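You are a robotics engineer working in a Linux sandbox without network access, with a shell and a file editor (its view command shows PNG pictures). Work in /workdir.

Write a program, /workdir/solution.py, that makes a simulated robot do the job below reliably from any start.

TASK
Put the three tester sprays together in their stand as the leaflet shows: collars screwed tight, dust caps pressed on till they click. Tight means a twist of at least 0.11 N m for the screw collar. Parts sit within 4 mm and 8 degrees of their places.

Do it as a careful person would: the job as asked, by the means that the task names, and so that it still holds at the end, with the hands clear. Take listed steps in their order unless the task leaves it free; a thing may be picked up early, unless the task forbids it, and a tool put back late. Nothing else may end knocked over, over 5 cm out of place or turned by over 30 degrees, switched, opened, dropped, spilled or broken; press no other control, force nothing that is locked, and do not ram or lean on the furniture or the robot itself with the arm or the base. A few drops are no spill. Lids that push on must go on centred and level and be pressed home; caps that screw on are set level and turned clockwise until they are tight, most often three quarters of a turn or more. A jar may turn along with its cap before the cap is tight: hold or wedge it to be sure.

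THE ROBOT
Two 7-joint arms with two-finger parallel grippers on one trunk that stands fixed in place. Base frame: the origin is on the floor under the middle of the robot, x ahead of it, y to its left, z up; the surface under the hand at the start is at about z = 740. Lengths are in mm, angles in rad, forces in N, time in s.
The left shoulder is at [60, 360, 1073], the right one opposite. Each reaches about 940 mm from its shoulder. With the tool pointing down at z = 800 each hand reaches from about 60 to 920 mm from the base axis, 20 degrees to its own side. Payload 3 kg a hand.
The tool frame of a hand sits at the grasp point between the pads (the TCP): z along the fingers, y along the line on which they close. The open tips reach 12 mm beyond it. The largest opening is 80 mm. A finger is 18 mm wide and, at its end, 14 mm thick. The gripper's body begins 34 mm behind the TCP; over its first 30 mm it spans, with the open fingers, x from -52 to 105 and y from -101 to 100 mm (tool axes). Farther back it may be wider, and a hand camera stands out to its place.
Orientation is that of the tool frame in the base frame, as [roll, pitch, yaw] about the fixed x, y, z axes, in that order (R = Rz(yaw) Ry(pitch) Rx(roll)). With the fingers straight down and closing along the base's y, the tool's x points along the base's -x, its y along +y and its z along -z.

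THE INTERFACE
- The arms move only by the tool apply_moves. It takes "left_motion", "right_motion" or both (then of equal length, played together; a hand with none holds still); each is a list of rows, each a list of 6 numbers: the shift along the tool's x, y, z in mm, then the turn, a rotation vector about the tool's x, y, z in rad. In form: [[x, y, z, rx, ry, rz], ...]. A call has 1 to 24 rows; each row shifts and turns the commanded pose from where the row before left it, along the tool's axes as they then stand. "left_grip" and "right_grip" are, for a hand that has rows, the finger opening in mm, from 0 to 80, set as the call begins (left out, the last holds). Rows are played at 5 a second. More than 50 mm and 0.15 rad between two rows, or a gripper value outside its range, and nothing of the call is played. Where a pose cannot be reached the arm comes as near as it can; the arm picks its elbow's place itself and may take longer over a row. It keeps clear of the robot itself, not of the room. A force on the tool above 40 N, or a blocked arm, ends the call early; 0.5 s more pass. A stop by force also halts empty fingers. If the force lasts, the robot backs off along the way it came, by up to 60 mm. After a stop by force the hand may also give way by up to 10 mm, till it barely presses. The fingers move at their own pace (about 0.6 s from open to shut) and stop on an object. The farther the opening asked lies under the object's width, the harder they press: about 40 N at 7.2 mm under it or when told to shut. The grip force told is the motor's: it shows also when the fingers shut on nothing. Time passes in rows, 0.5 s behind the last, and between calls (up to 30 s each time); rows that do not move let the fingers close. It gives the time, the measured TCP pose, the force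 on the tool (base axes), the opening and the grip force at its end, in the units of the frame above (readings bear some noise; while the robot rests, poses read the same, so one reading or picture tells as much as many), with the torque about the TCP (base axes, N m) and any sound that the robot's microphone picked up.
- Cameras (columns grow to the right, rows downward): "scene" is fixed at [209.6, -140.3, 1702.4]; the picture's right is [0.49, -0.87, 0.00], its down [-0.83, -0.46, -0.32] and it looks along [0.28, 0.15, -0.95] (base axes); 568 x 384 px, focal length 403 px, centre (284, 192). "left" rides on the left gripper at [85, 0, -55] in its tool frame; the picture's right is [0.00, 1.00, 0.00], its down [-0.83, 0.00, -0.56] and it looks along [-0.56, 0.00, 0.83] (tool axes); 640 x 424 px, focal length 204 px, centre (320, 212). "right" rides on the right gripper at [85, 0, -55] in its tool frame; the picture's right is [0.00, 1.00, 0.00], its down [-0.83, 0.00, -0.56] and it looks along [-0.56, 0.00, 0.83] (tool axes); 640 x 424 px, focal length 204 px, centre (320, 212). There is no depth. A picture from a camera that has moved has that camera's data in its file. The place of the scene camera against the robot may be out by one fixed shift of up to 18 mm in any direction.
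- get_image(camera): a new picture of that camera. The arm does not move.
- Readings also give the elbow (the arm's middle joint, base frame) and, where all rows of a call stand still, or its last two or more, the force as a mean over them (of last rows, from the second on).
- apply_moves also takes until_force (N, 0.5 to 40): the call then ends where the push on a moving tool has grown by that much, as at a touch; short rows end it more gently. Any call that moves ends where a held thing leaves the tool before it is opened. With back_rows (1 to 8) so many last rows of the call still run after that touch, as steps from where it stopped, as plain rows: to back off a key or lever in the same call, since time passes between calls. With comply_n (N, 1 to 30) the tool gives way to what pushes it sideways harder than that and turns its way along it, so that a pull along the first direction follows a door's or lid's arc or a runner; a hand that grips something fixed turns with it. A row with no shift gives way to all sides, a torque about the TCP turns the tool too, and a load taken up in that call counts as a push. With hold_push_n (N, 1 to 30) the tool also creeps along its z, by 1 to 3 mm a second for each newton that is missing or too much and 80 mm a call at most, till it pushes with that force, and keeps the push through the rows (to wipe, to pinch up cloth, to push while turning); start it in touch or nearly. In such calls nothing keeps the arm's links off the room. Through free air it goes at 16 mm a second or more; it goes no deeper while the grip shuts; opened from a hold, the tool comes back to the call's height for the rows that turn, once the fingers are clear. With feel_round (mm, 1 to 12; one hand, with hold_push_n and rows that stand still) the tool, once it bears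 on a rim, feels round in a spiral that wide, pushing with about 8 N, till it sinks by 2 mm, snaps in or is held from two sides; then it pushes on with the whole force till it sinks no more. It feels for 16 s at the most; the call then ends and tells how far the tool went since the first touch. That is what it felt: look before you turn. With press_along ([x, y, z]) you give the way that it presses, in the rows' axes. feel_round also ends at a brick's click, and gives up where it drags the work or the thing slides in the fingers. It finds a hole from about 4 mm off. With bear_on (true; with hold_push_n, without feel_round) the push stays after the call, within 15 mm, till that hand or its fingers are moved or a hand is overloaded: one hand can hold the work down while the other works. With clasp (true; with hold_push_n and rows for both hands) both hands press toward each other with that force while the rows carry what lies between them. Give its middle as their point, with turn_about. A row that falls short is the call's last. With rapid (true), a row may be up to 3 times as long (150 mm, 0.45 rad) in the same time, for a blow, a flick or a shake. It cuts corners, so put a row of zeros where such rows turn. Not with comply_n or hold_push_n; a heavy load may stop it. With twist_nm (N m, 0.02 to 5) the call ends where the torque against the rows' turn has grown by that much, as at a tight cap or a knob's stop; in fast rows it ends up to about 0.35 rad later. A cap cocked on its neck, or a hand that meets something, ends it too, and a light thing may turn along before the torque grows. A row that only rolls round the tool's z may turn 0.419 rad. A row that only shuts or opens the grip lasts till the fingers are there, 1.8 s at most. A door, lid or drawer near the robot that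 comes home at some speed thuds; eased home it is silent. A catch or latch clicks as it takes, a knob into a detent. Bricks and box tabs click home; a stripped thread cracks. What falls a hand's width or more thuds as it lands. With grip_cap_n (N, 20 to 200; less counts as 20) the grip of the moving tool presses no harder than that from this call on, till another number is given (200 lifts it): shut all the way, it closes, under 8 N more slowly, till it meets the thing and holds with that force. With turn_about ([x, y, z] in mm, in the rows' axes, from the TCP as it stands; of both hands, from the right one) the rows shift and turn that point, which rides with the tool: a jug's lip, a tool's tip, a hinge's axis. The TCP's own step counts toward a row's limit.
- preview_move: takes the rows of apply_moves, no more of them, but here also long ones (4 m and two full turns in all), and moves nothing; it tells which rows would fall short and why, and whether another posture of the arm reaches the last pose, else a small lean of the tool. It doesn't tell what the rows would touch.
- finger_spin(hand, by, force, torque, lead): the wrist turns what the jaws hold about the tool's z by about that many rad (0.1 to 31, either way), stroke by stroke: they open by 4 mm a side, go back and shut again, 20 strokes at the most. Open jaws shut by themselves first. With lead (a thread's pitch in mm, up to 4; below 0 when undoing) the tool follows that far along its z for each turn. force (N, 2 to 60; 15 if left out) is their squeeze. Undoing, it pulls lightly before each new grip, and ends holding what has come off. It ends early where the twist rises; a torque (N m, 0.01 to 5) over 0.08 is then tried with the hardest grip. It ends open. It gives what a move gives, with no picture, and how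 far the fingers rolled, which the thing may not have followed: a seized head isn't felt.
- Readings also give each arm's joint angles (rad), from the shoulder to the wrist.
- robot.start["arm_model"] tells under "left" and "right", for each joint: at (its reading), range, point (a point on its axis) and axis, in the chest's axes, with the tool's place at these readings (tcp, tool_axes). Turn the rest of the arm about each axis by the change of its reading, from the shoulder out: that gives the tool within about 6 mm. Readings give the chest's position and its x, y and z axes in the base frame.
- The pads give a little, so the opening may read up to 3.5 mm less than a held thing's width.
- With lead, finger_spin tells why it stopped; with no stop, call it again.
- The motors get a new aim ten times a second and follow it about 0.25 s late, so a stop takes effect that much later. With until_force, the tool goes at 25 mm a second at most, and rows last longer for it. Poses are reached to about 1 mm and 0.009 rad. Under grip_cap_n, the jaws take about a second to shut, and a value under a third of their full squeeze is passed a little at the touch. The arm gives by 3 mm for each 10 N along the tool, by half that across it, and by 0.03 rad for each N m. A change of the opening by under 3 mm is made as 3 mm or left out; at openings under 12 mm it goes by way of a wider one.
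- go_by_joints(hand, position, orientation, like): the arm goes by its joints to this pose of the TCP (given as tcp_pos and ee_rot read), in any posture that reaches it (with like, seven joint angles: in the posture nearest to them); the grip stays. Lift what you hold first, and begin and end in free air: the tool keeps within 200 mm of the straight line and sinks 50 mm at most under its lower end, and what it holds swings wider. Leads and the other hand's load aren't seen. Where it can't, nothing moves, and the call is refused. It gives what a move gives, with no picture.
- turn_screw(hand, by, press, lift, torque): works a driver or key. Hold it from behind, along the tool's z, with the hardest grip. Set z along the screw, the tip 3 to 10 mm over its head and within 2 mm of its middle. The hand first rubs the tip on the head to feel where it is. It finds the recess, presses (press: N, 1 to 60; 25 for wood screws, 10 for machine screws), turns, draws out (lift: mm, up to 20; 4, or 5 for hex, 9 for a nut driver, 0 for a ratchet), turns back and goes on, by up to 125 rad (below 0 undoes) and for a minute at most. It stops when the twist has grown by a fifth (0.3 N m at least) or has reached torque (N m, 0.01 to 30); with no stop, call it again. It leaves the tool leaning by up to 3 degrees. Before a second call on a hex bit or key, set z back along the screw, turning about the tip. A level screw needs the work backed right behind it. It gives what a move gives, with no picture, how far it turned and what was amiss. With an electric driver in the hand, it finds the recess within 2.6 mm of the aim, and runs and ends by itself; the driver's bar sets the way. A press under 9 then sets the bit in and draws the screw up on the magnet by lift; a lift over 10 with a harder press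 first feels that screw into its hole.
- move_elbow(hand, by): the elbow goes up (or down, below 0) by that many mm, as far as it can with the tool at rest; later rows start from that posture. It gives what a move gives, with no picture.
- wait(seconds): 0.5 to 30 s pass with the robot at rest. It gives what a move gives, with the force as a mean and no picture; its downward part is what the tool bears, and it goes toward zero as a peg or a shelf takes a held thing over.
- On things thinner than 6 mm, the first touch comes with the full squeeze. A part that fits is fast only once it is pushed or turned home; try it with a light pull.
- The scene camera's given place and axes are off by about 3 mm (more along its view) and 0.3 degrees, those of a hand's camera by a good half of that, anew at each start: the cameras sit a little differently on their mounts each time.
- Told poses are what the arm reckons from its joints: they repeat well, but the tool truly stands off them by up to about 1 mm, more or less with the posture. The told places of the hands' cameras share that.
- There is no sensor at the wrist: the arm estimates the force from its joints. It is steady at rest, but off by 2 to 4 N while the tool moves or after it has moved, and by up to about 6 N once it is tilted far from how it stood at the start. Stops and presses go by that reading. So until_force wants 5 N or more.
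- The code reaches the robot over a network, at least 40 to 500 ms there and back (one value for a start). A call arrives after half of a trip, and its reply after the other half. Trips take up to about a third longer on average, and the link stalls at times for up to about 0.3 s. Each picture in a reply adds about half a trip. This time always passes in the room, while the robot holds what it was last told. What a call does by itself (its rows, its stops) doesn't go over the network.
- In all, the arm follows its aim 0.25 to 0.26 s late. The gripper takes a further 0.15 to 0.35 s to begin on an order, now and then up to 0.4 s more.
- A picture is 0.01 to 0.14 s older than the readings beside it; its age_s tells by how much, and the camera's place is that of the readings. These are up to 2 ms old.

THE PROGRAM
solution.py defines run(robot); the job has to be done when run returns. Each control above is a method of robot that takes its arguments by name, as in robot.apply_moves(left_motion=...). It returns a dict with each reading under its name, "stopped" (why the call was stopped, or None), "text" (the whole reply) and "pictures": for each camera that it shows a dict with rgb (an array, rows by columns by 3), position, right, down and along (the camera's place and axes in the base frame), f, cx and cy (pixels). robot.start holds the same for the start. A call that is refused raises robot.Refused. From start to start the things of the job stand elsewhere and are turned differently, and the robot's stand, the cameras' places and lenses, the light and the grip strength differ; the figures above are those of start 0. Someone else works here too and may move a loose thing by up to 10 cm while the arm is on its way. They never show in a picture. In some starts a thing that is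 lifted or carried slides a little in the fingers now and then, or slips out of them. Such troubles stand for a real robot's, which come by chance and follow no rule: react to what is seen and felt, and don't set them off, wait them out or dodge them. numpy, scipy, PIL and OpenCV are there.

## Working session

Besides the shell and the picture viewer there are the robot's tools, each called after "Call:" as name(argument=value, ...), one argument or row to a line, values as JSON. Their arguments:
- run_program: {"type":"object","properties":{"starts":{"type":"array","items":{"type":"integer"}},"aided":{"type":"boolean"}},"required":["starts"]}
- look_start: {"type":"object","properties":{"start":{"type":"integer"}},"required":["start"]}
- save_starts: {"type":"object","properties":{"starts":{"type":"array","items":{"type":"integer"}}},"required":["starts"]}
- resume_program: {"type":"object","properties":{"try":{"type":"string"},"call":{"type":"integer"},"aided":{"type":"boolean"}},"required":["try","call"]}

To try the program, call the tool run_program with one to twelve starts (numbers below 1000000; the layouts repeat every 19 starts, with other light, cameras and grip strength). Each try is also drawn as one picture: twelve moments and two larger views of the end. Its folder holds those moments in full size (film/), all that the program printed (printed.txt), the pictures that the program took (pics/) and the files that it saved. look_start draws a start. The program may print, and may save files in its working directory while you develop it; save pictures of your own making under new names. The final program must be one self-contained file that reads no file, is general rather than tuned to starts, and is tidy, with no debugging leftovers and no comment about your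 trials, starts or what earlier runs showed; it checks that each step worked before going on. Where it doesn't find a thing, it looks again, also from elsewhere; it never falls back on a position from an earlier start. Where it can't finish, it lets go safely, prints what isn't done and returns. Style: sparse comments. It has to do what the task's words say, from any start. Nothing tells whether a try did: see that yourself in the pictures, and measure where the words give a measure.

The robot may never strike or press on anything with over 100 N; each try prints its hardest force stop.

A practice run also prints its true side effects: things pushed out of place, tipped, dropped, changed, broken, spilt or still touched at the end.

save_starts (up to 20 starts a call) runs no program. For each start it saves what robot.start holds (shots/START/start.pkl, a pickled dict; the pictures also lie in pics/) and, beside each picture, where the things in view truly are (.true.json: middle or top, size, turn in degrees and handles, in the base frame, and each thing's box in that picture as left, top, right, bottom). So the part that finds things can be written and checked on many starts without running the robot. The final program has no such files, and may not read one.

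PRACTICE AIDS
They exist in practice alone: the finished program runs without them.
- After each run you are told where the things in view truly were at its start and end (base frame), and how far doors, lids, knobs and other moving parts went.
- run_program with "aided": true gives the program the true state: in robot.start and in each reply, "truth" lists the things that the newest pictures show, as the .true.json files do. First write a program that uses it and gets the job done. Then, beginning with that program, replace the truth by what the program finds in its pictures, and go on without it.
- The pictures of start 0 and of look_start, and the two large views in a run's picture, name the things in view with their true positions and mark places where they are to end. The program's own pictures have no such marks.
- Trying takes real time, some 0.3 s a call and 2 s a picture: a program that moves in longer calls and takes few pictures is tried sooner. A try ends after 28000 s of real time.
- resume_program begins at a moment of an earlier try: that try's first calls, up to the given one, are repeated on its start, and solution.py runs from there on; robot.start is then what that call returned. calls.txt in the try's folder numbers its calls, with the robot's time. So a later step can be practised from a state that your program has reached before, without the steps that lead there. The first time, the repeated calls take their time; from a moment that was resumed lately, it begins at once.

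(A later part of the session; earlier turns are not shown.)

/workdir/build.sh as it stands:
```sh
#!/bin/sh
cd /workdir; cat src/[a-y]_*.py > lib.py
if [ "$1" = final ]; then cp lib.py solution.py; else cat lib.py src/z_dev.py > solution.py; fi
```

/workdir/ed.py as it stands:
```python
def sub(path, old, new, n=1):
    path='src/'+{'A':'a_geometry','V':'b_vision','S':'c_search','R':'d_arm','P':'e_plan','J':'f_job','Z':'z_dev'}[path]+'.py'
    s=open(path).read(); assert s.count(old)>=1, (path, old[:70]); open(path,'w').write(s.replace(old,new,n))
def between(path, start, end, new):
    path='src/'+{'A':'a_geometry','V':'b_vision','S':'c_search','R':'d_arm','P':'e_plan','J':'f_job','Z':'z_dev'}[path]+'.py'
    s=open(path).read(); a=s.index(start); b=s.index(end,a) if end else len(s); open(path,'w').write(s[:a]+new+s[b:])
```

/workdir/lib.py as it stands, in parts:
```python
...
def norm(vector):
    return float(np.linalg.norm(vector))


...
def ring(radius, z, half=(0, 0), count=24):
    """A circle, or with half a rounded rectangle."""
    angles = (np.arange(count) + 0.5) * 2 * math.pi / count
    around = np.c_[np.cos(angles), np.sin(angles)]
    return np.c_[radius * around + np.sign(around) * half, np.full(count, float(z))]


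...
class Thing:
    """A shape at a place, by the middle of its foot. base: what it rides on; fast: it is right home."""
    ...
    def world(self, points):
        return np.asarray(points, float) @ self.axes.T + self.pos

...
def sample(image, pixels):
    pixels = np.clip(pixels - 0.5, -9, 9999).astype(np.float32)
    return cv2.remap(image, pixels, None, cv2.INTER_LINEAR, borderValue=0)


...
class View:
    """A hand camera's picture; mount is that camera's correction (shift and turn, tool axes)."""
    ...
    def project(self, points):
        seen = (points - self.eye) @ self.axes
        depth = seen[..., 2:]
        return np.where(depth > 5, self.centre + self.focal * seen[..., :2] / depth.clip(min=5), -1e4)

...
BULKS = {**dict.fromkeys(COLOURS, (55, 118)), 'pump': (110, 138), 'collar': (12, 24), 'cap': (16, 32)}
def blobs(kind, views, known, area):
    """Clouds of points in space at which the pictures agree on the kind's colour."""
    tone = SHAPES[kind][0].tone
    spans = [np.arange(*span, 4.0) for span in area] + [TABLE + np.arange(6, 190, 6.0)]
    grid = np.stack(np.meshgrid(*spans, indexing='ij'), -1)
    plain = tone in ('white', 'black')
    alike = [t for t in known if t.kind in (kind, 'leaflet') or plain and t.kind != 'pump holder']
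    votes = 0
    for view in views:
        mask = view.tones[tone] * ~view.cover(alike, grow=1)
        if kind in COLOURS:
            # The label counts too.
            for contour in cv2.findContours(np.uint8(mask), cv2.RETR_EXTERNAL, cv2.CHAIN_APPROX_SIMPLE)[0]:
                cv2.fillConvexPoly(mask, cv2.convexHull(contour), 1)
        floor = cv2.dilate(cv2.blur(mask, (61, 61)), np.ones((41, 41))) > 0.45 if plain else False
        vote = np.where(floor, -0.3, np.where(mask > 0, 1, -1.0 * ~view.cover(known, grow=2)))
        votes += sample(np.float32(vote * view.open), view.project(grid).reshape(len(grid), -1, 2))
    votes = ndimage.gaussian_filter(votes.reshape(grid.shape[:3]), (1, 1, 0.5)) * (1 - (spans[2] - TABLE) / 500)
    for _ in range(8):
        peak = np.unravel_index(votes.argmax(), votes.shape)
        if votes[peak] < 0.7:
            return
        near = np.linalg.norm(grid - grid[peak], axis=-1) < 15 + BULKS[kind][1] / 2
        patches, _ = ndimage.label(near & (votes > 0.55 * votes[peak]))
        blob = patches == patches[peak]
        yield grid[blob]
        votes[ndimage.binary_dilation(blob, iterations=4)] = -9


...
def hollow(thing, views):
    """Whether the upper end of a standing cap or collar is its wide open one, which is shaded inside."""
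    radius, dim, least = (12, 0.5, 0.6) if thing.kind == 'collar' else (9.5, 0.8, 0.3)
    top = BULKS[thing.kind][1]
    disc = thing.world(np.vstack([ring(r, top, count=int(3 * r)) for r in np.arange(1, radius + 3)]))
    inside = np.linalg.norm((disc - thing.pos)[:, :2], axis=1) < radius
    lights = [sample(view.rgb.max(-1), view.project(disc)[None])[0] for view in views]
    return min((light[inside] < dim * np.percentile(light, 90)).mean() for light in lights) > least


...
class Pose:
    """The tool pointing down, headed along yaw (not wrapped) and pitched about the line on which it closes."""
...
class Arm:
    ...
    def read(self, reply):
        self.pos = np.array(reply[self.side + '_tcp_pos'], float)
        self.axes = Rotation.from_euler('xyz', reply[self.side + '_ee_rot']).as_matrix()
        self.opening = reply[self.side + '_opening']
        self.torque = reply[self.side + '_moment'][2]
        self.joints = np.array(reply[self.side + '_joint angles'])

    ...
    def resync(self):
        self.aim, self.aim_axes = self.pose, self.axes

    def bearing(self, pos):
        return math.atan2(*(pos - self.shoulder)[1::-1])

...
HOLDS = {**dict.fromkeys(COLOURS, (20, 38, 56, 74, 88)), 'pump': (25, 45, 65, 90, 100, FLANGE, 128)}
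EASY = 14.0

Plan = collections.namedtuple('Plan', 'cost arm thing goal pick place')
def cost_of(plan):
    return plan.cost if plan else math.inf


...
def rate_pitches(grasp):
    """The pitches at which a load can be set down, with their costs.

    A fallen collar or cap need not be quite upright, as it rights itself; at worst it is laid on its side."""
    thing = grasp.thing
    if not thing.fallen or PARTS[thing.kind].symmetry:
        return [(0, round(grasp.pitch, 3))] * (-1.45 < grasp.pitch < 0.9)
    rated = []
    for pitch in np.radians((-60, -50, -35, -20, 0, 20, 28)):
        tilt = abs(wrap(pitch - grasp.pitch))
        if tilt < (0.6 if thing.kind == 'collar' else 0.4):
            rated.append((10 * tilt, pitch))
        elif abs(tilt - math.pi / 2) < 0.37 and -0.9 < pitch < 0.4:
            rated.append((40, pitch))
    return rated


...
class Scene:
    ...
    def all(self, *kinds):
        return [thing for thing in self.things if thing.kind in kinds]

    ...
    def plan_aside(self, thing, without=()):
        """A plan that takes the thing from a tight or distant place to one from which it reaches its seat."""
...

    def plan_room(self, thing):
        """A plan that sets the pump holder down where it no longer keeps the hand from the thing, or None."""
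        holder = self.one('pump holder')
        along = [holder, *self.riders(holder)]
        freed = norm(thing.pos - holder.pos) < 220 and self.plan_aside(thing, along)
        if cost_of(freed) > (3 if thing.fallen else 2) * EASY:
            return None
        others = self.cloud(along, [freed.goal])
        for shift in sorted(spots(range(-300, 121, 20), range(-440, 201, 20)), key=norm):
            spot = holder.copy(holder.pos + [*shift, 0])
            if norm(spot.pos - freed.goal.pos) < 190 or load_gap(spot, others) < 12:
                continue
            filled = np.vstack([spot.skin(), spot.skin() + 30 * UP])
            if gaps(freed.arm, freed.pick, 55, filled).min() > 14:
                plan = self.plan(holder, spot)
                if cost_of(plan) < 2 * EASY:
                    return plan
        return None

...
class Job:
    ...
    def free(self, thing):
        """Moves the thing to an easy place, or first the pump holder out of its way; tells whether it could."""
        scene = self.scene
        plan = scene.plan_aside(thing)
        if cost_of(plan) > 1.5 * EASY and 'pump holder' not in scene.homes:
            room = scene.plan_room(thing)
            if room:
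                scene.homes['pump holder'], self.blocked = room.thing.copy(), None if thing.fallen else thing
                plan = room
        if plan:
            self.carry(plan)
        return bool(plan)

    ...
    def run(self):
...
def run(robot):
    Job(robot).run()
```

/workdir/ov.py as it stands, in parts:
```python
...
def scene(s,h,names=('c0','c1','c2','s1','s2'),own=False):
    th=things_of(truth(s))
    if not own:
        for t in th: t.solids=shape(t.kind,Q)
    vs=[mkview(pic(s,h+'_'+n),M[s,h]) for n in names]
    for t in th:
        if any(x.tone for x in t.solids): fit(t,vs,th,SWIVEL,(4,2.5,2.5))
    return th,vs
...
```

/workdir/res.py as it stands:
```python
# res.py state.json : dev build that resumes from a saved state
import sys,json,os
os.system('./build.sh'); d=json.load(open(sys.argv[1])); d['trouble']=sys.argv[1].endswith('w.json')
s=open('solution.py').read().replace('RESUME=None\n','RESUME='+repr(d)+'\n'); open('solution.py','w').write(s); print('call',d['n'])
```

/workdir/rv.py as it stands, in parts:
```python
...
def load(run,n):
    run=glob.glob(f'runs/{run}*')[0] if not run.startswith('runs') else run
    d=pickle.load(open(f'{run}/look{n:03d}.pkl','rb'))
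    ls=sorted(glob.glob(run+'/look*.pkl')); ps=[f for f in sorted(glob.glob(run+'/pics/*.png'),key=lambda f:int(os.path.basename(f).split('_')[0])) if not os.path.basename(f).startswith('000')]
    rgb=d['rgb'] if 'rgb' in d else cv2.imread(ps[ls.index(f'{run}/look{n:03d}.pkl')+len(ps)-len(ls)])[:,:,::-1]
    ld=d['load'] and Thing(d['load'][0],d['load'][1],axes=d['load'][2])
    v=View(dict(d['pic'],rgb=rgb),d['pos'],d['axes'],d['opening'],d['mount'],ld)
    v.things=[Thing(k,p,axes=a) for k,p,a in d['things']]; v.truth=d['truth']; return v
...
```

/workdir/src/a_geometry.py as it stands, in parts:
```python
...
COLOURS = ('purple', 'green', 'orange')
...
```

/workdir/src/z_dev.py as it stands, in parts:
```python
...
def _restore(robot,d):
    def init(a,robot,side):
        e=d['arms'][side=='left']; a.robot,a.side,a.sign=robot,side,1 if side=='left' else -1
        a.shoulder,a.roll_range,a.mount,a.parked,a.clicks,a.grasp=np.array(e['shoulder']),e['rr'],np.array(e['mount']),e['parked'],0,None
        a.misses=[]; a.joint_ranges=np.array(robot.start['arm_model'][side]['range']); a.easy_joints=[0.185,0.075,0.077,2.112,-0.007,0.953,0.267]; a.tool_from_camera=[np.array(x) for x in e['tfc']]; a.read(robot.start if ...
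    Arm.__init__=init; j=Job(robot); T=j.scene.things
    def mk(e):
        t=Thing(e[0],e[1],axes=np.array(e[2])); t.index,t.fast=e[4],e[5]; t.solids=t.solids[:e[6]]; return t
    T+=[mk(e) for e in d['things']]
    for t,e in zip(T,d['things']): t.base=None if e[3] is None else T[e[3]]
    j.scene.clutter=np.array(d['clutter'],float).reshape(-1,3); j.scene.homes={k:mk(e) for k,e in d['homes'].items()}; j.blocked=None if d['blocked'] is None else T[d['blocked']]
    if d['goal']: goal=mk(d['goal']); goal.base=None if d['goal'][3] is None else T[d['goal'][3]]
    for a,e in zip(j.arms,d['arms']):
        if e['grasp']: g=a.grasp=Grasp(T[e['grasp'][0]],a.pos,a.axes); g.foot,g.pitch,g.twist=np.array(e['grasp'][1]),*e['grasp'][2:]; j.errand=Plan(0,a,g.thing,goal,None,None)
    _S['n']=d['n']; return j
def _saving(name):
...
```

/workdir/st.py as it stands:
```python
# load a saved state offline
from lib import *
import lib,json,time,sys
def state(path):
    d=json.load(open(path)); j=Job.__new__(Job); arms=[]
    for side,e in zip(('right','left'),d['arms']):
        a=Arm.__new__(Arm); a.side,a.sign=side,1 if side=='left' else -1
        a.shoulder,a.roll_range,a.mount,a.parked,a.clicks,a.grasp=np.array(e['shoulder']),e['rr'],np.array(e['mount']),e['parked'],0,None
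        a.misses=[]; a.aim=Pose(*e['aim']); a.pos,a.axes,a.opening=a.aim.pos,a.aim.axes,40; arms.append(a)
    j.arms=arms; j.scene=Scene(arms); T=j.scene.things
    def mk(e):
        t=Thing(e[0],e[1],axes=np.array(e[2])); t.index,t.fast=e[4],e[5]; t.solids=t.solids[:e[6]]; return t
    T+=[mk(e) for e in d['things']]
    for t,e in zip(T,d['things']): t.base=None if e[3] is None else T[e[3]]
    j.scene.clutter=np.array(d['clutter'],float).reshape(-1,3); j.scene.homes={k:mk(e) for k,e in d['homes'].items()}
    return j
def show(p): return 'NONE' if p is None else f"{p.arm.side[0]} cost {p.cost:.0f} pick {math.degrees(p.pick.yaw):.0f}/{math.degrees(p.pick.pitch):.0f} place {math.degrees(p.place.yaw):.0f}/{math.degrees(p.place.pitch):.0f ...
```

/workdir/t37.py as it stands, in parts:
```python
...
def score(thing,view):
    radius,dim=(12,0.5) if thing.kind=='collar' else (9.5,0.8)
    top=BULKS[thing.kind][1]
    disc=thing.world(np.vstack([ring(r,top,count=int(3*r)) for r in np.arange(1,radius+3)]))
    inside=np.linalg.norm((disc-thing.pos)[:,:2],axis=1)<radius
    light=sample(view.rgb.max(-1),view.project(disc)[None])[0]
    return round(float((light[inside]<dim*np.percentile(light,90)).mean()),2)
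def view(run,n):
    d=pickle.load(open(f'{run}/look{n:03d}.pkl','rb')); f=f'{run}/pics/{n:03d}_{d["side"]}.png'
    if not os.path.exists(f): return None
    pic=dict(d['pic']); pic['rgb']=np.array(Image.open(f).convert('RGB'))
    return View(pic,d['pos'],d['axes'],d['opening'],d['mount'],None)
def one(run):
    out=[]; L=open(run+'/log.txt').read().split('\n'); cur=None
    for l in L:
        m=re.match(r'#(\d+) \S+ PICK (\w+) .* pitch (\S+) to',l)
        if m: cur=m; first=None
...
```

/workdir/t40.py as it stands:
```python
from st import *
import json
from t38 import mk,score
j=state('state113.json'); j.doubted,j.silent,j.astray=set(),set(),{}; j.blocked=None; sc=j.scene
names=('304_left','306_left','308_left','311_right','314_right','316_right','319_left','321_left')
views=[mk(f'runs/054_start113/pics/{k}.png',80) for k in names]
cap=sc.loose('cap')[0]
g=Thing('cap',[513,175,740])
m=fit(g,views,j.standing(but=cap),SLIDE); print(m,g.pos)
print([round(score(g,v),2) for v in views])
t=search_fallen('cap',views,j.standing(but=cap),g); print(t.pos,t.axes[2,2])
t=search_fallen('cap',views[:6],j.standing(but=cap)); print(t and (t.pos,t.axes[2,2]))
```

```bash
cd /workdir && cat src/b_vision.py | sed -n 1,235p; grep -l hollow.pkl *.py
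```

```text
# ---------------------------------------------------------------- pictures

CONTRAST = {'purple': (0, -1, 1), 'green': (-0.7, 1, -0.3), 'orange': (1, 0, -1), 'teal': (-1, 0.5, 0.5),
            'yellow': (0.4, 0.6, -1), 'black': (-0.5, -0.3, -0.2), 'white': (0.2, 0.2, 0.6),
            'wood': (0.2, 0.7, -1), 'mouth': (-0.4, -0.4, -0.2)}


def tones_of(rgb):
    """Colour masks, after a white balance on the grey palm at the picture's foot and then on the table."""
    red, green, blue = np.moveaxis(np.log(cv2.GaussianBlur(rgb, (0, 0), 0.6) + 6), -1, 0)
    a, b, light = red - green, green - blue, rgb.max(-1)
    a -= np.median(a[-15:]) + 0.02
    b -= np.median(b[-15:])
    brown, level = (abs(a - 0.25) < 0.1) & (abs(b - a) < 0.1), 110.0
    if brown.sum() > 8000:
        a -= np.median(a[brown]) - 0.24
        b -= np.median(b[brown]) - 0.25
        level = np.median(light[brown])
    teal = (a < -0.33) & (abs(b + 0.05) < 0.17)
    black = ((light < 0.3 * level) | (light < 0.75 * level) & (abs(a + 0.02) < 0.13) & (abs(b) < 0.16)) & ~teal
    tones = {'purple': (a > 0.05) & (b < -0.25) & (light > 0.2 * level), 'green': (a < -0.22) & (b > 0.15),
             'orange': (a > 0.31) & (b > 0.5), 'yellow': (a > -0.05) & (a < 0.3) & (b > 0.4 + a),
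             'teal': teal, 'black': black, 'table': (a > 0.11) & (a < 0.42) & (abs(b - a) < 0.11) & ~black,
             'wood': (a > 0.08) & (a < 0.5) & (b > a + 0.1) & (b < a + 0.5),
             'mouth': light < 0.6 * cv2.dilate(light, np.ones((9, 9))),
             'white': (abs(a + 0.01) < 0.09) & (abs(b - 0.03) < 0.15) & (light > 0.8 * level)}
    return {name: mask.astype(np.float32) for name, mask in tones.items()}


def sample(image, pixels):
    pixels = np.clip(pixels - 0.5, -9, 9999).astype(np.float32)
    return cv2.remap(image, pixels, None, cv2.INTER_LINEAR, borderValue=0)


def camera_frame(picture):
    return np.array(picture['position'], float), np.array([picture[k] for k in ('right', 'down', 'along')], float).T


class View:
    """A hand camera's picture; mount is that camera's correction (shift and turn, tool axes)."""

    def __init__(self, picture, pos, axes, opening, mount, load=None):
        self.rgb = np.asarray(picture['rgb'], np.float32)
        self.tones = tones_of(self.rgb)
        self.focal, self.centre = picture['f'], np.array([picture['cx'], picture['cy']], float)
        self.told_eye, self.told_axes = camera_frame(picture)
        self.hand = Thing('hand', pos, solids=hand_shape(opening), axes=axes)
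        self.opening = opening
        self.remount(mount)
        self.carry(load)

    def carry(self, load):
        self.load, self.carried = load, [self.hand, load] if load else [self.hand]
        self.open = np.float32(~self.cover(self.carried, grow=3))

    def remount(self, mount):
        self.eye = self.told_eye + self.hand.axes @ mount[:3]
        self.axes = turn(self.hand.axes @ mount[3:]) @ self.told_axes

    def project(self, points):
        seen = (points - self.eye) @ self.axes
        depth = seen[..., 2:]
        return np.where(depth > 5, self.centre + self.focal * seen[..., :2] / depth.clip(min=5), -1e4)

    def cover(self, things, grow=0, tone=None):
        mask = np.zeros(self.rgb.shape[:2], np.uint8)
        for thing in things:
            for solid in thing.solids:
                if tone is None or solid.tone == tone:
                    seen = (thing.world(solid.points) - self.eye) @ self.axes
                    if seen[:, 2].max() > 10:
                        pixels = self.centre - 0.5 + self.focal * seen[:, :2] / seen[:, 2:].clip(min=10)
                        hull = cv2.convexHull(np.round(pixels * 8).astype(np.int32))
                        cv2.fillConvexPoly(mask, hull, 1, shift=3)
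        if grow:
            mask = cv2.dilate(mask, cv2.getStructuringElement(cv2.MORPH_ELLIPSE, (2 * grow + 1,) * 2))
        return mask > 0

    def outline(self, thing, others):
        """Points of the thing's silhouette that should show, with their outward normals in the picture."""
        pieces = [(t, s) for t in dict.fromkeys([thing, *self.carried, *others]) for s in t.solids]
        found = []
        for solid in thing.solids:
            pixels = self.project(thing.world(solid.points))
            if solid.tone is None or pixels.min() < -3000:
                continue
            hull = cv2.convexHull(pixels.astype(np.float32), returnPoints=False)[:, 0]
            closed = np.append(hull, hull[0])
            steps = np.diff(pixels[closed], axis=0)
            run = np.append(0, np.cumsum(np.linalg.norm(steps, axis=1)))
            marks = np.arange(0.5, run[-1], max(1.5, run[-1] / 120))
            side = np.searchsorted(run, marks) - 1
            share = ((marks - run[side]) / np.diff(run)[side])[:, None]
            points = solid.points[closed[side]] * (1 - share) + solid.points[closed[side + 1]] * share
            normals = steps[side] @ [[0, -1], [1, 0]] / np.diff(run)[side, None]
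            spots = thing.world(points)
            margin = normals @ self.axes[:, :2].T * ((spots - self.eye) @ self.axes[:, 2:] * 2.5 / self.focal)
            at = self.project(spots)
            shows = (at > 4).all(1) & (at < np.array(self.rgb.shape[1::-1]) - 4).all(1)
            rays = spots - self.eye
            rays /= np.linalg.norm(rays, axis=1)[:, None]
            for owner, other in pieces:
                way = owner.world(other.middle) - self.eye
                if other is solid and owner is thing or \
                        not (way @ way - (rays @ way) ** 2 < (other.radius + 5) ** 2).any():
                    continue
                eye, outside = owner.local(self.eye), owner.local(spots + margin)
                beyond = eye + (outside - eye) * (4 if other.tone == solid.tone else 0.96)
                shows &= ~other.cuts(eye, beyond)
                shows &= ~other.cuts(eye, eye + (owner.local(spots - margin) - eye) * 0.96)
            if shows.any():
                found.append((solid.tone, points[shows], normals[shows]))
        return found

    def edges(self, thing, outline, reach):
        """Seeks an outline in the picture: points found, normals, where their edges lie, number sought."""
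        steps = np.arange(-reach - 2, reach + 2.1, 0.5)
        matched, total = [(np.zeros((0, 3)), np.zeros((0, 2)), np.zeros((0, 2)))], 0
        for tone, points, normals in outline:
            start = self.project(thing.world(points))
            path = start[:, None] + steps[:, None] * normals[:, None]
            level = cv2.GaussianBlur(sample(self.rgb, path) @ np.float32(CONTRAST[tone]), (5, 1), 1.0)
            inside = sample(self.tones[tone], path)
            fall = level[:, 3:-5] - level[:, 5:-3]
            fits = np.maximum(inside[:, :-8], inside[:, 2:-6]) * (1.2 - inside[:, 8:])
            peak = (fall >= level[:, 2:-6] - level[:, 4:-4]) & (fall > level[:, 4:-4] - level[:, 6:-2])
            merit = fall * fits * peak * np.exp(-0.5 * (steps[4:-4] / reach) ** 2)
            best, rows = merit.argmax(1) + 4, np.arange(len(points))
            before, top, after = (level[rows, best + k - 1] - level[rows, best + k + 1] for k in (-1, 0, 1))
            shift = steps[best] + 0.25 * (after - before) / np.maximum(2 * top - before - after, 1e-6)
            good = merit.max(1) > 2.5
            matched.append((points[good], normals[good], (start + shift[:, None] * normals)[good]))
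            total += len(points)
        points, normals, pixels = (np.vstack(part) for part in zip(*matched))
        return points, normals, pixels, total

    def presence(self, thing, others):
        """How many of the thing's outline points should show, and the share of them with its colour inside."""
        depths = np.array([[[2.5]], [[5.0]]])
        votes = [sample(self.tones[tone], self.project(thing.world(points)) - depths * normals).max(0)
                 for tone, points, normals in self.outline(thing, others)]
        votes = np.concatenate(votes or [[]])
        return len(votes), votes.sum() / max(len(votes), 1)


# Outline points that match, their share of those that should, that share in the last picture alone,
# and a measure that ranks matches by both their extent and their closeness.
Match = collections.namedtuple('Match', 'points share latest merit')


def misfit(view, thing, edges):
    points, normals, pixels, _ = edges
    return ((view.project(thing.world(points)) - pixels) * normals).sum(1)


def fit(thing, views, others, moves, reaches=(7, 4, 2.5, 2.5), about=(0, 0, 0), limit=np.inf):
    """Lays the thing's outline on the pictures.

    moves: rows of (shift, turn), each scaled to its likely size; limit: how many times that it may come to."""
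    moves = np.array(moves, float)
    axes, pivot = thing.axes, thing.world(about)
    amounts = np.zeros(len(moves))

    def put(amounts):
        move = amounts @ moves
        thing.axes = turn(move[3:]) @ axes
        thing.pos = pivot + move[:3] - thing.axes @ about

    def residuals(amounts):
        put(amounts)
        return np.concatenate([misfit(v, thing, e) for v, e in zip(views, edges)] + [amounts * 0.7])

    for reach in reaches:
        edges = [view.edges(thing, view.outline(thing, others), reach) for view in views]
        amounts = least_squares(residuals, amounts, loss='soft_l1' if reach > 3 else 'cauchy', f_scale=0.7,
                                bounds=(-limit, limit), max_nfev=15).x
        put(amounts)
    errors = [abs(misfit(v, thing, e)) for v, e in zip(views, edges)]
    close, sought = [int((error < 1.2).sum()) for error in errors], max(1, sum(e[3] for e in edges))
    merit = np.exp(-3 * np.concatenate(errors) ** 2).sum() ** 2 / sought
    return Match(sum(close), sum(close) / sought, (close[-1] + 4) / (edges[-1][3] + 4), merit)


def shifts(*vectors):
    return [np.r_[v, 0, 0, 0] for v in vectors]


def turns(*vectors):
    return [np.r_[0, 0, 0, v] for v in vectors]


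SLIDE = shifts((20, 0, 0), (0, 20, 0))
SWIVEL = SLIDE + turns((0, 0, 0.4))
TUMBLE = SWIVEL + shifts(8 * UP) + turns((0.2, 0, 0), (0, 0.2, 0))


def sideways(view):
    """The moves that a single picture shows well."""
    return shifts(8 * view.hand.axes[:, 1], (1.5 if view.hand.axes[2, 2] < -0.5 else 0.2) * UP) + turns(0.05 * UP)


PAD_FACE = (9.0, 1.0, 9.27, -4.55, 10.05)


def calibrate(views):
    """Finds how a camera truly sits from the near faces of its hand's pads; None if they don't show."""
    x, inner, outer, back, tip = PAD_FACE
    likely = np.array([1.6] * 3 + [0.0023] * 3)

    def pad_outline(view):
        found = []
        for side in (-1, 1):
            corners = np.array([(x, side * (view.opening / 2 + y), z)
                                for y, z in ((outer, back), (outer, tip), (inner, tip))])
            pixels = view.project(view.hand.world(corners))
            for a, b, count in ((0, 1, 14), (1, 2, 9)):
                normal = (pixels[b] - pixels[a]) @ [[0, -1], [1, 0]]
                normal *= np.sign(normal @ (pixels[1] - pixels.mean(0))) / norm(normal)
                points = corners[a] + np.linspace(0.2, 0.8, count)[:, None] * (corners[b] - corners[a])
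                found.append(('black', points, np.tile(normal, (count, 1))))
        return found

    def residuals(amounts):
        for view in views:
            view.remount(amounts * likely)
        return np.concatenate([misfit(v, v.hand, e) for v, e in zip(views, edges)] + [amounts * 0.5])

    amounts = np.zeros(6)
    for reach in (10, 7, 4, 2.5, 2.5):
        edges = [view.edges(view.hand, pad_outline(view), reach) for view in views]
        amounts = least_squares(residuals, amounts, loss='soft_l1' if reach > 3 else 'cauchy', f_scale=0.5).x
        close = (abs(residuals(amounts)) < 0.8).sum() / sum(e[3] for e in edges)
    return amounts * likely if close > 0.6 else None
t37.py
```

View /workdir/runs/054_start113/pics/308_left.png

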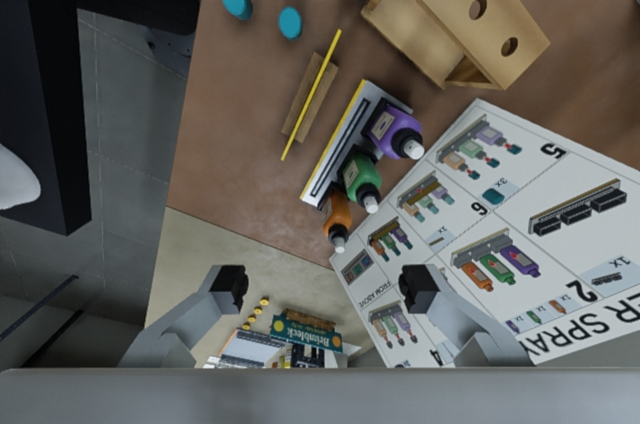

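```bash
cd /workdir && export OMP_NUM_THREADS=1 && PYTHONPATH=. python3 - <<'E'
from ed import *
sub('S','''    lights = [sample(view.rgb.max(-1), view.project(disc)[None])[0] for view in views]
    return min((light[inside] < dim * np.percentile(light, 90)).mean() for light in lights) > least
''','''    shaded = []
    for view in views:
        pixels = view.project(disc)[None]
        light = sample(view.rgb.max(-1), pixels)[0]
        rim_shows = sample(view.tones[thing.solids[0].tone] * view.open, pixels)[0, ~inside].mean() > 0.7
        if rim_shows:
            shaded.append((light[inside] < dim * np.percentile(light, 90)).mean())
    return min(shaded, default=0) > least
''')
sub('P','''            rated.append((40, pitch))''','''            rated.append((LAYING, pitch))''')
sub('P','''EASY = 14.0
''','''# Costs of plans: an easy one, and what it adds to lay a cap or collar on its side.
EASY, LAYING = 14.0, 40.0
''')
sub('P','''    def plan_room(self, thing):''','''    def plan_room(self, thing, limit):''')
sub('P','''        if cost_of(freed) > (3 if thing.fallen else 2) * EASY:''','''        if cost_of(freed) > limit:''')
sub('J','''        plan = scene.plan_aside(thing)
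        if cost_of(plan) > 1.5 * EASY and 'pump holder' not in scene.homes:
            room = scene.plan_room(thing)
''','''        plan, unavoidable = scene.plan_aside(thing), LAYING * (thing.axes[2, 2] < -0.9)
        if cost_of(plan) > unavoidable + 1.5 * EASY and 'pump holder' not in scene.homes:
            room = scene.plan_room(thing, unavoidable + (3 if thing.fallen else 2) * EASY)
''')
sub('J','''        if kind in COLOURS:
            # The rim has swung it in the fingers by now.
''','''        if kind in COLOURS or kind in ('cap', 'collar') and self.retries:
            # It may have swung in the fingers by now, or be the wrong way up.
''')
sub('Z','''    _S['n']=d['n']; return j''','''    if d.get('fresh'):
        for a in j.arms: a.mount=np.zeros(6); a.aim=Pose(a.pos,a.bearing(a.pos)+np.sign(robot.start['arm_model'][a.side]['axis'][6][2])*a.joints[6]); a.resync()
    for k in d.get('astray',[]): j.astray[T[k]]=[]
    _S['n']=d['n']; return j''')
E
./build.sh; grep -n "^SHAPES" -A22 src/a_geometry.py | cut -c1-150
python3 - <<'E'
import json,re,glob,numpy as np
for r in ('runs/035_start56',sorted(glob.glob('runs/03[4-9]_start*'))[0]):
    f=sorted(glob.glob(r+'/state*s.json'))[0]; d=json.load(open(f)); print(f,[np.round(a['tfc'][0],2).tolist() for a in d['arms']],d['arms'][1]['shoulder'])
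E
grep -n "PICK cap" runs/035_start56/log.txt; grep -h "FALLEN c" runs/*/log.txt | awk '{print $4,$5,$10}' | sort | uniq -c; cat runs/054_start113/pics/293_left.json
```

```text
101:SHAPES = {
102-    **{tone: bottle_shape(tone) for tone in COLOURS},
103-    'pump': [barrel('white', (7.15, 110), (7.15, 137), (5.5, 138)), barrel('white', (11.1, 108), (11.1, 110)),
104-             barrel('white', (2.1, 74), (6, 82), (6, 108)), barrel('white', (2.1, 0), (2.1, 74))],
105-    'collar': [barrel('black', (15.6, 0), (15.6, 15.6)), barrel('black', (11, 15.6), (11, 22.5), (9.2, 24))],
106-    'cap': [barrel('teal', (13.5, 0), (13.5, 30.1), (11.7, 32))],
107-    'sign': [block((-90, 90), (-1.9, 1.9), (0, 34), 'yellow')],
108-    'stand': [block((-115, 115), (-47.5, 47.5), (0, 10), None),
109-              *[wall for x, y, _ in POCKETS for wall in trough(x, y, (51.5, 37.8), 4, 10, 32.1, (2.1, 1, 2.1))],
110-              *trough(*SLOT[:2], (181.1, 4.7), 4.2, 10, 13, (2.3, 3.2, 1.5))],
111-    'pump holder': [block((-30, 30), (-80, 80), (0, 8), 'wood'), block((-20, 20), (-78, 78), (112, 122), 'wood'),
112-                    block((-20, 20), (-78, -68), (8, 112), 'wood'), block((-20, 20), (68, 78), (8, 112), 'wood')],
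113-    'sign holder': [block((-60, 60), (-20, 20), (0, 10), None), block((-50, 50), (-8, 8), (10, 18), None)],
114-    'leaflet': [Solid([(x, y, z) for x in (-215, 215) for y, z in ((-6, 0), (120, 268), (193, 0))], None)],
115-}
116-
117-
118-class Thing:
119-    """A shape at a place, by the middle of its foot. base: what it rides on; fast: it is right home."""
120-
121-    def __init__(self, kind, pos, yaw=0.0, solids=None, axes=None):
122-        self.kind, self.pos = kind, np.array(pos, float)
123-        self.axes = spin(yaw) if axes is None else axes
runs/035_start56/state014s.json [[-0.58, 38.88, 93.77], [0.15, 39.48, 93.83]] [60.2, 359.8, 1073.0]
runs/034_start41/state014s.json [[-1.03, 38.9, 93.79], [0.28, 38.92, 93.85]] [60.0, 360.2, 1072.8]
215:#261 544s PICK cap left cost 0 at [420. 204. 740.] yaw -25 pitch 0 to [637.  66. 874.] seat real 1175
231:#277 576s PICK cap left cost 0 at [396.  86. 740.] yaw -40 pitch 0 to [640. -12. 874.] seat real 1228
251:#298 613s PICK cap left cost 0 at [461.  99. 740.] yaw -15 pitch 0 to [644. -90. 874.] seat real 1290
      1 cap 2 0
      1 cap 2 180
      1 cap 2 89
      3 cap 6 0
      1 cap 6 76
      1 cap 6 86
      1 cap 6 89
      1 cap 6 90
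      3 cap 8 0
      1 cap 8 76
      1 cap 8 91
      1 cap 8 92
      1 cap 8 93
      1 collar 2 0
      4 collar 6 0
      1 collar 6 102
      1 collar 6 89
      4 collar 8 0
      1 collar 8 90
      1 collar 8 94
{"position": [343.1, 237.5, 848.5], "right": [0.425, 0.9052, -0.0021], "down": [0.7485, -0.35, 0.5632], "along": [0.5091, -0.2409, -0.8263], "f": 204.0, "cx": 320.0, "cy": 212.0, "age_s": 0.035}
```

Call:
save_starts(
  starts=[113],
)

```text
shots/113: start.pkl, pics/000_scene.true.json, pics/000_right.true.json, pics/000_left.true.json
```

```bash
cd /workdir && export OMP_NUM_THREADS=1 && cat > t41.py <<'E'
from t37 import *
def shares(thing,views):
    radius,dim=(12,0.5) if thing.kind=='collar' else (9.5,0.8)
    top=BULKS[thing.kind][1]
    disc=thing.world(np.vstack([ring(r,top,count=int(3*r)) for r in np.arange(1,radius+3)]))
    inside=np.linalg.norm((disc-thing.pos)[:,:2],axis=1)<radius
    return [(score(thing,v),round(float(sample(v.tones[thing.solids[0].tone]*v.open,v.project(disc)[None])[0,~inside].mean()),2)) for v in views]
def one(run):
    out=[]; L=open(run+'/log.txt').read().split('\n')
    looks=sorted(int(f[-7:-4]) for f in glob.glob(run+'/look???.pkl'))
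    st=sorted(glob.glob(run+'/state*s.json'))
    if st and L[0].startswith('#0') and len(looks)>6:
        vs=[view(run,n) for n in looks[:6]]
        if all(vs):
            for e in json.load(open(st[0]))['things']:
                if e[0] in('cap','collar'):
                    t=Thing(e[0],e[1]); out.append(('survey',e[0],hollow(t,vs),shares(t,vs),run[5:]))
    sv=None
    for l in L:
        m=re.match(r'#(\d+) \S+ SURVEY',l)
        if m: sv=int(m[1])
        m=re.match(r'#(\d+) \S+\s+FALLEN (cap|collar) (\d) \[(\S+) (\S+) (\S+)\] tilt (0|180)',l)
        if m and m[3] in '28':
            n=int(m[1]); ns=([k for k in looks if k>sv][:6] if m[3]=='8' else [])+[k for k in looks if k<=n][-2:]
            vs=[view(run,k) for k in ns]
            if all(vs):
                t=Thing(m[2],[float(m[4]),float(m[5]),float(m[6])-BULKS[m[2]][1]*(m[7]=='180')]); out.append(('exam'+m[7],m[2],hollow(t,vs),shares(t,vs),run[5:]))
    return out
if __name__=='__main__':
    runs=[r for r in sorted(glob.glob('runs/0[2-5]*_start*')) if os.path.exists(r+'/log.txt')]
    R=[x for r in mp.Pool(2).map(one,runs,1) for x in r]
    for k in ('cap','collar'):
        a=[x for x in R if x[0]=='survey' and x[1]==k]
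        mins=[min([s for s,r in x[3] if r>0.7],default=0) for x in a]; cnt=[sum(r>0.7 for s,r in x[3]) for x in a]
        print(k,len(a),'false',sum(x[2] for x in a),np.percentile(mins,[50,90,99,100]),np.bincount(cnt))
        for x in [x for x in a if x[2]][:6]: print('   ',x)
    for x in R:
        if x[0]!='survey': print(x)
E
timeout 550 python3 t41.py; python3 t40.py
```

```text
Match(points=262, share=0.7464387464387464, latest=1.0, merit=np.float64(67.49755392393902)) [512.79355657 175.57393642 740.        ]
[0.93, 0.9, 0.0, 0.95, 1.0, 0.99, 1.0, 0.93]
[512.22634789 175.40593699 772.        ] -1.0
(array([396.6824719,  86.7518952, 740.       ]), np.float64(1.0))Traceback (most recent call last):
  File "/workdir/t41.py", line 35, in <module>
    print(k,len(a),'false',sum(x[2] for x in a),np.percentile(mins,[50,90,99,100]),np.bincount(cnt))
                                                ~~~~~~~~~~~~~^^^^^^^^^^^^^^^^^^^^^
    return _quantile_unchecked(
        a, q, axis, out, overwrite_input, method, keepdims, weights)
    return _ureduce(a,
                    func=_quantile_ureduce_func,
    ...<5 lines>...
                    overwrite_input=overwrite_input,
                    method=method)
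    r = func(a, **kwargs)
    result = _quantile(arr,
                       quantiles=q,
    ...<2 lines>...
                       out=out,
                       weights=wgt)
    slices_having_nans = np.isnan(arr[-1, ...])
                                  ~~~^^^^^^^^^
IndexError: index -1 is out of bounds for axis 0 with size 0
```

```bash
cd /workdir && ls runs/035_start56 | head -12 | tr '\n' ' '; ls runs/035_start56/pics | head -14 | tr '\n' ' '; head -3 runs/035_start56/log.txt; ls -d runs/*/ | wc -l; for r in runs/0[2-5]*_start*; do [ -f $r/log.txt ] && echo -n "$r:$(ls $r/look* 2>/dev/null | wc -l):$(ls $r/pics/*.png 2>/dev/null | wc -l) "; done | cut -c1-1500
```

```text
calls.txt film film.png log.txt look003.pkl look005.pkl look007.pkl look010.pkl look012.pkl look014.pkl look017.pkl look019.pkl 000_left.json 000_left.png 000_right.json 000_right.png 000_scene.json 000_scene.png 003_right.json 003_right.png 006_right.json 006_right.png 009_right.json 009_right.png 013_left.json 013_left.png #0 0s SURVEY  real 0
#2 5s     r 8 {'grip': 80.0} [399.4 -170.5 1044.9] yaw -3.140 F [0.4 0.5 -1.4] Mz 0.01 op 79.90 
#4 7s     r 8 {'grip': 80.0} [660.0 -170.3 1044.8] yaw -3.140 F [0.5 -0.5 -2.0] Mz -0.03 op 79.90 
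225
runs/020_start0:87:90 runs/020_start10:49:52 runs/020_start11:73:76 runs/020_start12:98:101 runs/020_start15:94:97 runs/020_start16:106:109 runs/020_start4:83:86 runs/020_start5:85:88 runs/020_start6:95:98 runs/020_start7:105:108 runs/020_start8:35:38 runs/020_start9:103:106 runs/021_start19:50:53 runs/021_start20:36:39 runs/021_start21:47:50 runs/021_start22:50:53 runs/021_start23:15:18 runs/021_start24:14:17 runs/021_start25:50:53 runs/021_start26:6:9 runs/021_start27:50:53 runs/021_start28:6:9 runs/021_start29:12:15 runs/021_start30:6:9 runs/022_start10:80:83 runs/022_start16:90:93 runs/022_start19:92:95 runs/022_start23:78:81 runs/022_start24:80:83 runs/022_start26:88:91 runs/022_start29:80:83 runs/022_start30:87:90 runs/022_start8:93:96 runs/022_start9:114:117 runs/023_start31:74:77 runs/023_start32:75:78 runs/023_start33:78:81 runs/023_start34:85:88 runs/023_start35:81:84 runs/023_start36:162:165 runs/023_start37:38:41 runs/023_start38:67:70 runs/023_start39:80:83 runs/023_start40:111:114 runs/024_start34:71:74 runs/024_start36:94:97 runs/024_start37:76:79 runs/024_start40:88:91 runs/025_start0:76:79 runs/025_start10:63:66 runs/025_start12:71:74 runs/025_start14:69:72 runs/025_start2:64:67 runs/025_start4:50:53 runs/025_start6:76:79 runs/025_start8:67:70 runs/026_start6:10:11 runs/027_start6:14:15 runs/028_start1:95:98 runs/028_start11:97:100 runs/028_start15:90:93 runs/028_start3:86:89 runs/028_start5:66:69 runs/028_start7:100:103 runs/029_start13:51:54 runs/029_start1
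```

```bash
cd /workdir && export OMP_NUM_THREADS=1 && cat > mk113.py <<'E'
from lib import *
import json,pickle,types
d=json.load(open('runs/035_start56/state261s.json'))
rob=types.SimpleNamespace(start=pickle.load(open('shots/113/start.pkl','rb')))
for e,side in zip(d['arms'],('right','left')):
    a=Arm(rob,side); e['tfc']=[x.tolist() for x in a.tool_from_camera]; e['shoulder']=a.shoulder.tolist(); print(e['parked'],e['grasp'])
k=min((i for i,e in enumerate(d['things']) if e[0]=='cap'),key=lambda i:norm(np.array(d['things'][i][1])-[420,204,740]))
d.update(astray=[k],fresh=True,n=261); json.dump(d,open('state113w.json','w'))
print([(e[0],np.round(e[1]).tolist(),e[5]) for e in d['things']])
E
python3 mk113.py && python3 res.py state113w.json
```

```text
True None
False None
[('purple', [637.0, 65.0, 750.0], False), ('green', [640.0, -12.0, 750.0], False), ('orange', [644.0, -90.0, 750.0], False), ('pump holder', [611.0, 180.0, 740.0], False), ('pump', [638.0, 66.0, 760.0], False), ('pump', [639.0, -11.0, 760.0], False), ('pump', [644.0, -90.0, 760.0], False), ('stand', [628.0, -12.0, 740.0], False), ('sign', [520.0, 32.0, 750.0], False), ('sign holder', [520.0, 32.0, 740.0], False), ('leaflet', [820.0, 545.0, 740.0], False), ('leaflet', [740.0, -35.0, 740.0], False), ('cap', [420.0, 204.0, 740.0], False), ('cap', [461.0, 99.0, 740.0], False), ('cap', [396.0, 86.0, 740.0], False), ('collar', [644.0, -90.0, 857.0], True), ('collar', [639.0, -11.0, 857.0], True), ('collar', [638.0, 65.0, 857.0], True)]
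call 261
```

```bash
cd /workdir && export OMP_NUM_THREADS=1 && python3 - <<'E'
s=open('t41.py').read()
s=s.replace("def shares(","""def view(run,n):
    looks=sorted(int(re.findall(r'\\d+',f)[-1]) for f in glob.glob(run+'/look*.pkl'))
    pics=sorted([f for f in glob.glob(run+'/pics/*.png') if not os.path.basename(f).startswith('000')],key=lambda f:int(os.path.basename(f).split('_')[0]))
    if len(pics)<len(looks): return None
    d=pickle.load(open(f'{run}/look{n:03d}.pkl','rb')); f=pics[len(pics)-len(looks)+looks.index(n)]
    if norm(np.array(json.load(open(f[:-4]+'.json'))['position'])-d['pic']['position'])>1: return None
    pic=dict(d['pic']); pic['rgb']=np.array(Image.open(f).convert('RGB'))
    return View(pic,d['pos'],d['axes'],d['opening'],d['mount'],None)
def shares(""",1)
open('t41.py','w').write(s)
E
(timeout 900 python3 t41.py > t41.out 2>&1 &) ; sleep 1
```

```text
(no output)
```

Call:
resume_program(
  try="054_start113",
  call=261,
  aided=true,
)

```text
start 113: the program ran to its end; ended at 2104 s after 748 calls; force stops 0; side effects: none; picture: runs/056_start113/film.png
truly, at the start (base frame, mm): tester stand middle [628.0, -12.0, 758.0], turned -88.0 degrees; purple spray bottle middle [496.0, -229.0, 799.0], turned -103.0 degrees; mist pump middle [564.0, 183.0, 823.0], turned -92.0 degrees; green spray bottle middle [681.0, -198.0, 799.0], turned -93.0 degrees; mist pump middle [612.0, 181.0, 823.0], turned -92.0 degrees; orange spray bottle middle [429.0, -160.0, 799.0], turned -81.0 degrees; mist pump middle [660.0, 179.0, 823.0], turned -92.0 degrees; tester sign middle [520.0, 32.0, 767.0], turned -89.0 degrees; screw collar middle [475.0, 224.0, 752.0], turned -106.0 degrees; dust cap middle [421.0, 204.0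, 756.0], turned -123.0 degrees; screw collar middle [459.0, -77.0, 752.0], turned -154.0 degrees; dust cap middle [461.0, 100.0, 756.0], turned -113.0 degrees; screw collar middle [419.0, 5.0, 752.0], turned -66.0 degrees; dust cap middle [396.0, 86.0, 756.0], turned 117.0 degrees; pump holder middle [612.0, 181.0, 801.0], turned -92.0 degrees; laundry bar carton middle [459.0, 315.0, 749.0], turned -90.0 degrees
truly, at the end (base frame, mm): tester stand middle [629.0, -12.0, 758.0], turned -87.0 degrees; purple spray bottle middle [637.0, 66.0, 809.0], turned -88.0 degrees; green spray bottle middle [641.0, -12.0, 809.0], turned -86.0 degrees; mist pump middle [641.0, -12.0, 829.0], turned -86.0 degrees; orange spray bottle middle [645.0, -89.0, 809.0], turned -84.0 degrees; mist pump middle [645.0, -88.0, 829.0], turned -87.0 degrees; tester sign middle [601.0, -13.0, 767.0], turned -87.0 degrees; screw collar middle [645.0, -89.0, 869.0], turned -138.0 degrees; dust cap middle [645.0, -89.0, 889.0], turned 127.0 degrees; screw collar middle [641.0, -12.0, 869.0], turned 171.0 degrees; dust cap middle [641.0, -12.0, 889.0], turned 176.0 degrees; screw collar middle [637.0, 66.0, 869.0], turned -69.0 degrees; dust cap middle [637.0, 66.0, 889.0], turned 130.0 degrees; green mailer front wall middle [425.0, 595.0, 741.0], turned to 0.0 degrees (shut 90.0, open 0.0); green mailer right front ear middle [426.0, 492.0, 741.0], turned to -0.0 degrees (shut 90.0, open 0.0); green mailer left front ear middle [426.0, 698.0, 741.0], turned to -0.0 degrees (shut 90.0, open 0.0)
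truly, parts that move: green mailer front wall turns from 90 (shut) to 0 (open) degrees: 0 at the start, 0 to 0 on the way, 0 at the end; green mailer right front ear turns from 90 (shut) to 0 (open) degrees: -0 at the start, -0 to -0 on the way, -0 at the end; green mailer left front ear turns from 90 (shut) to 0 (open) degrees: -0 at the start, -0 to -0 on the way, -0 at the end
Trouble: resumed.
Trouble: the cap is not where it was.
Not done: 1 x sign
```

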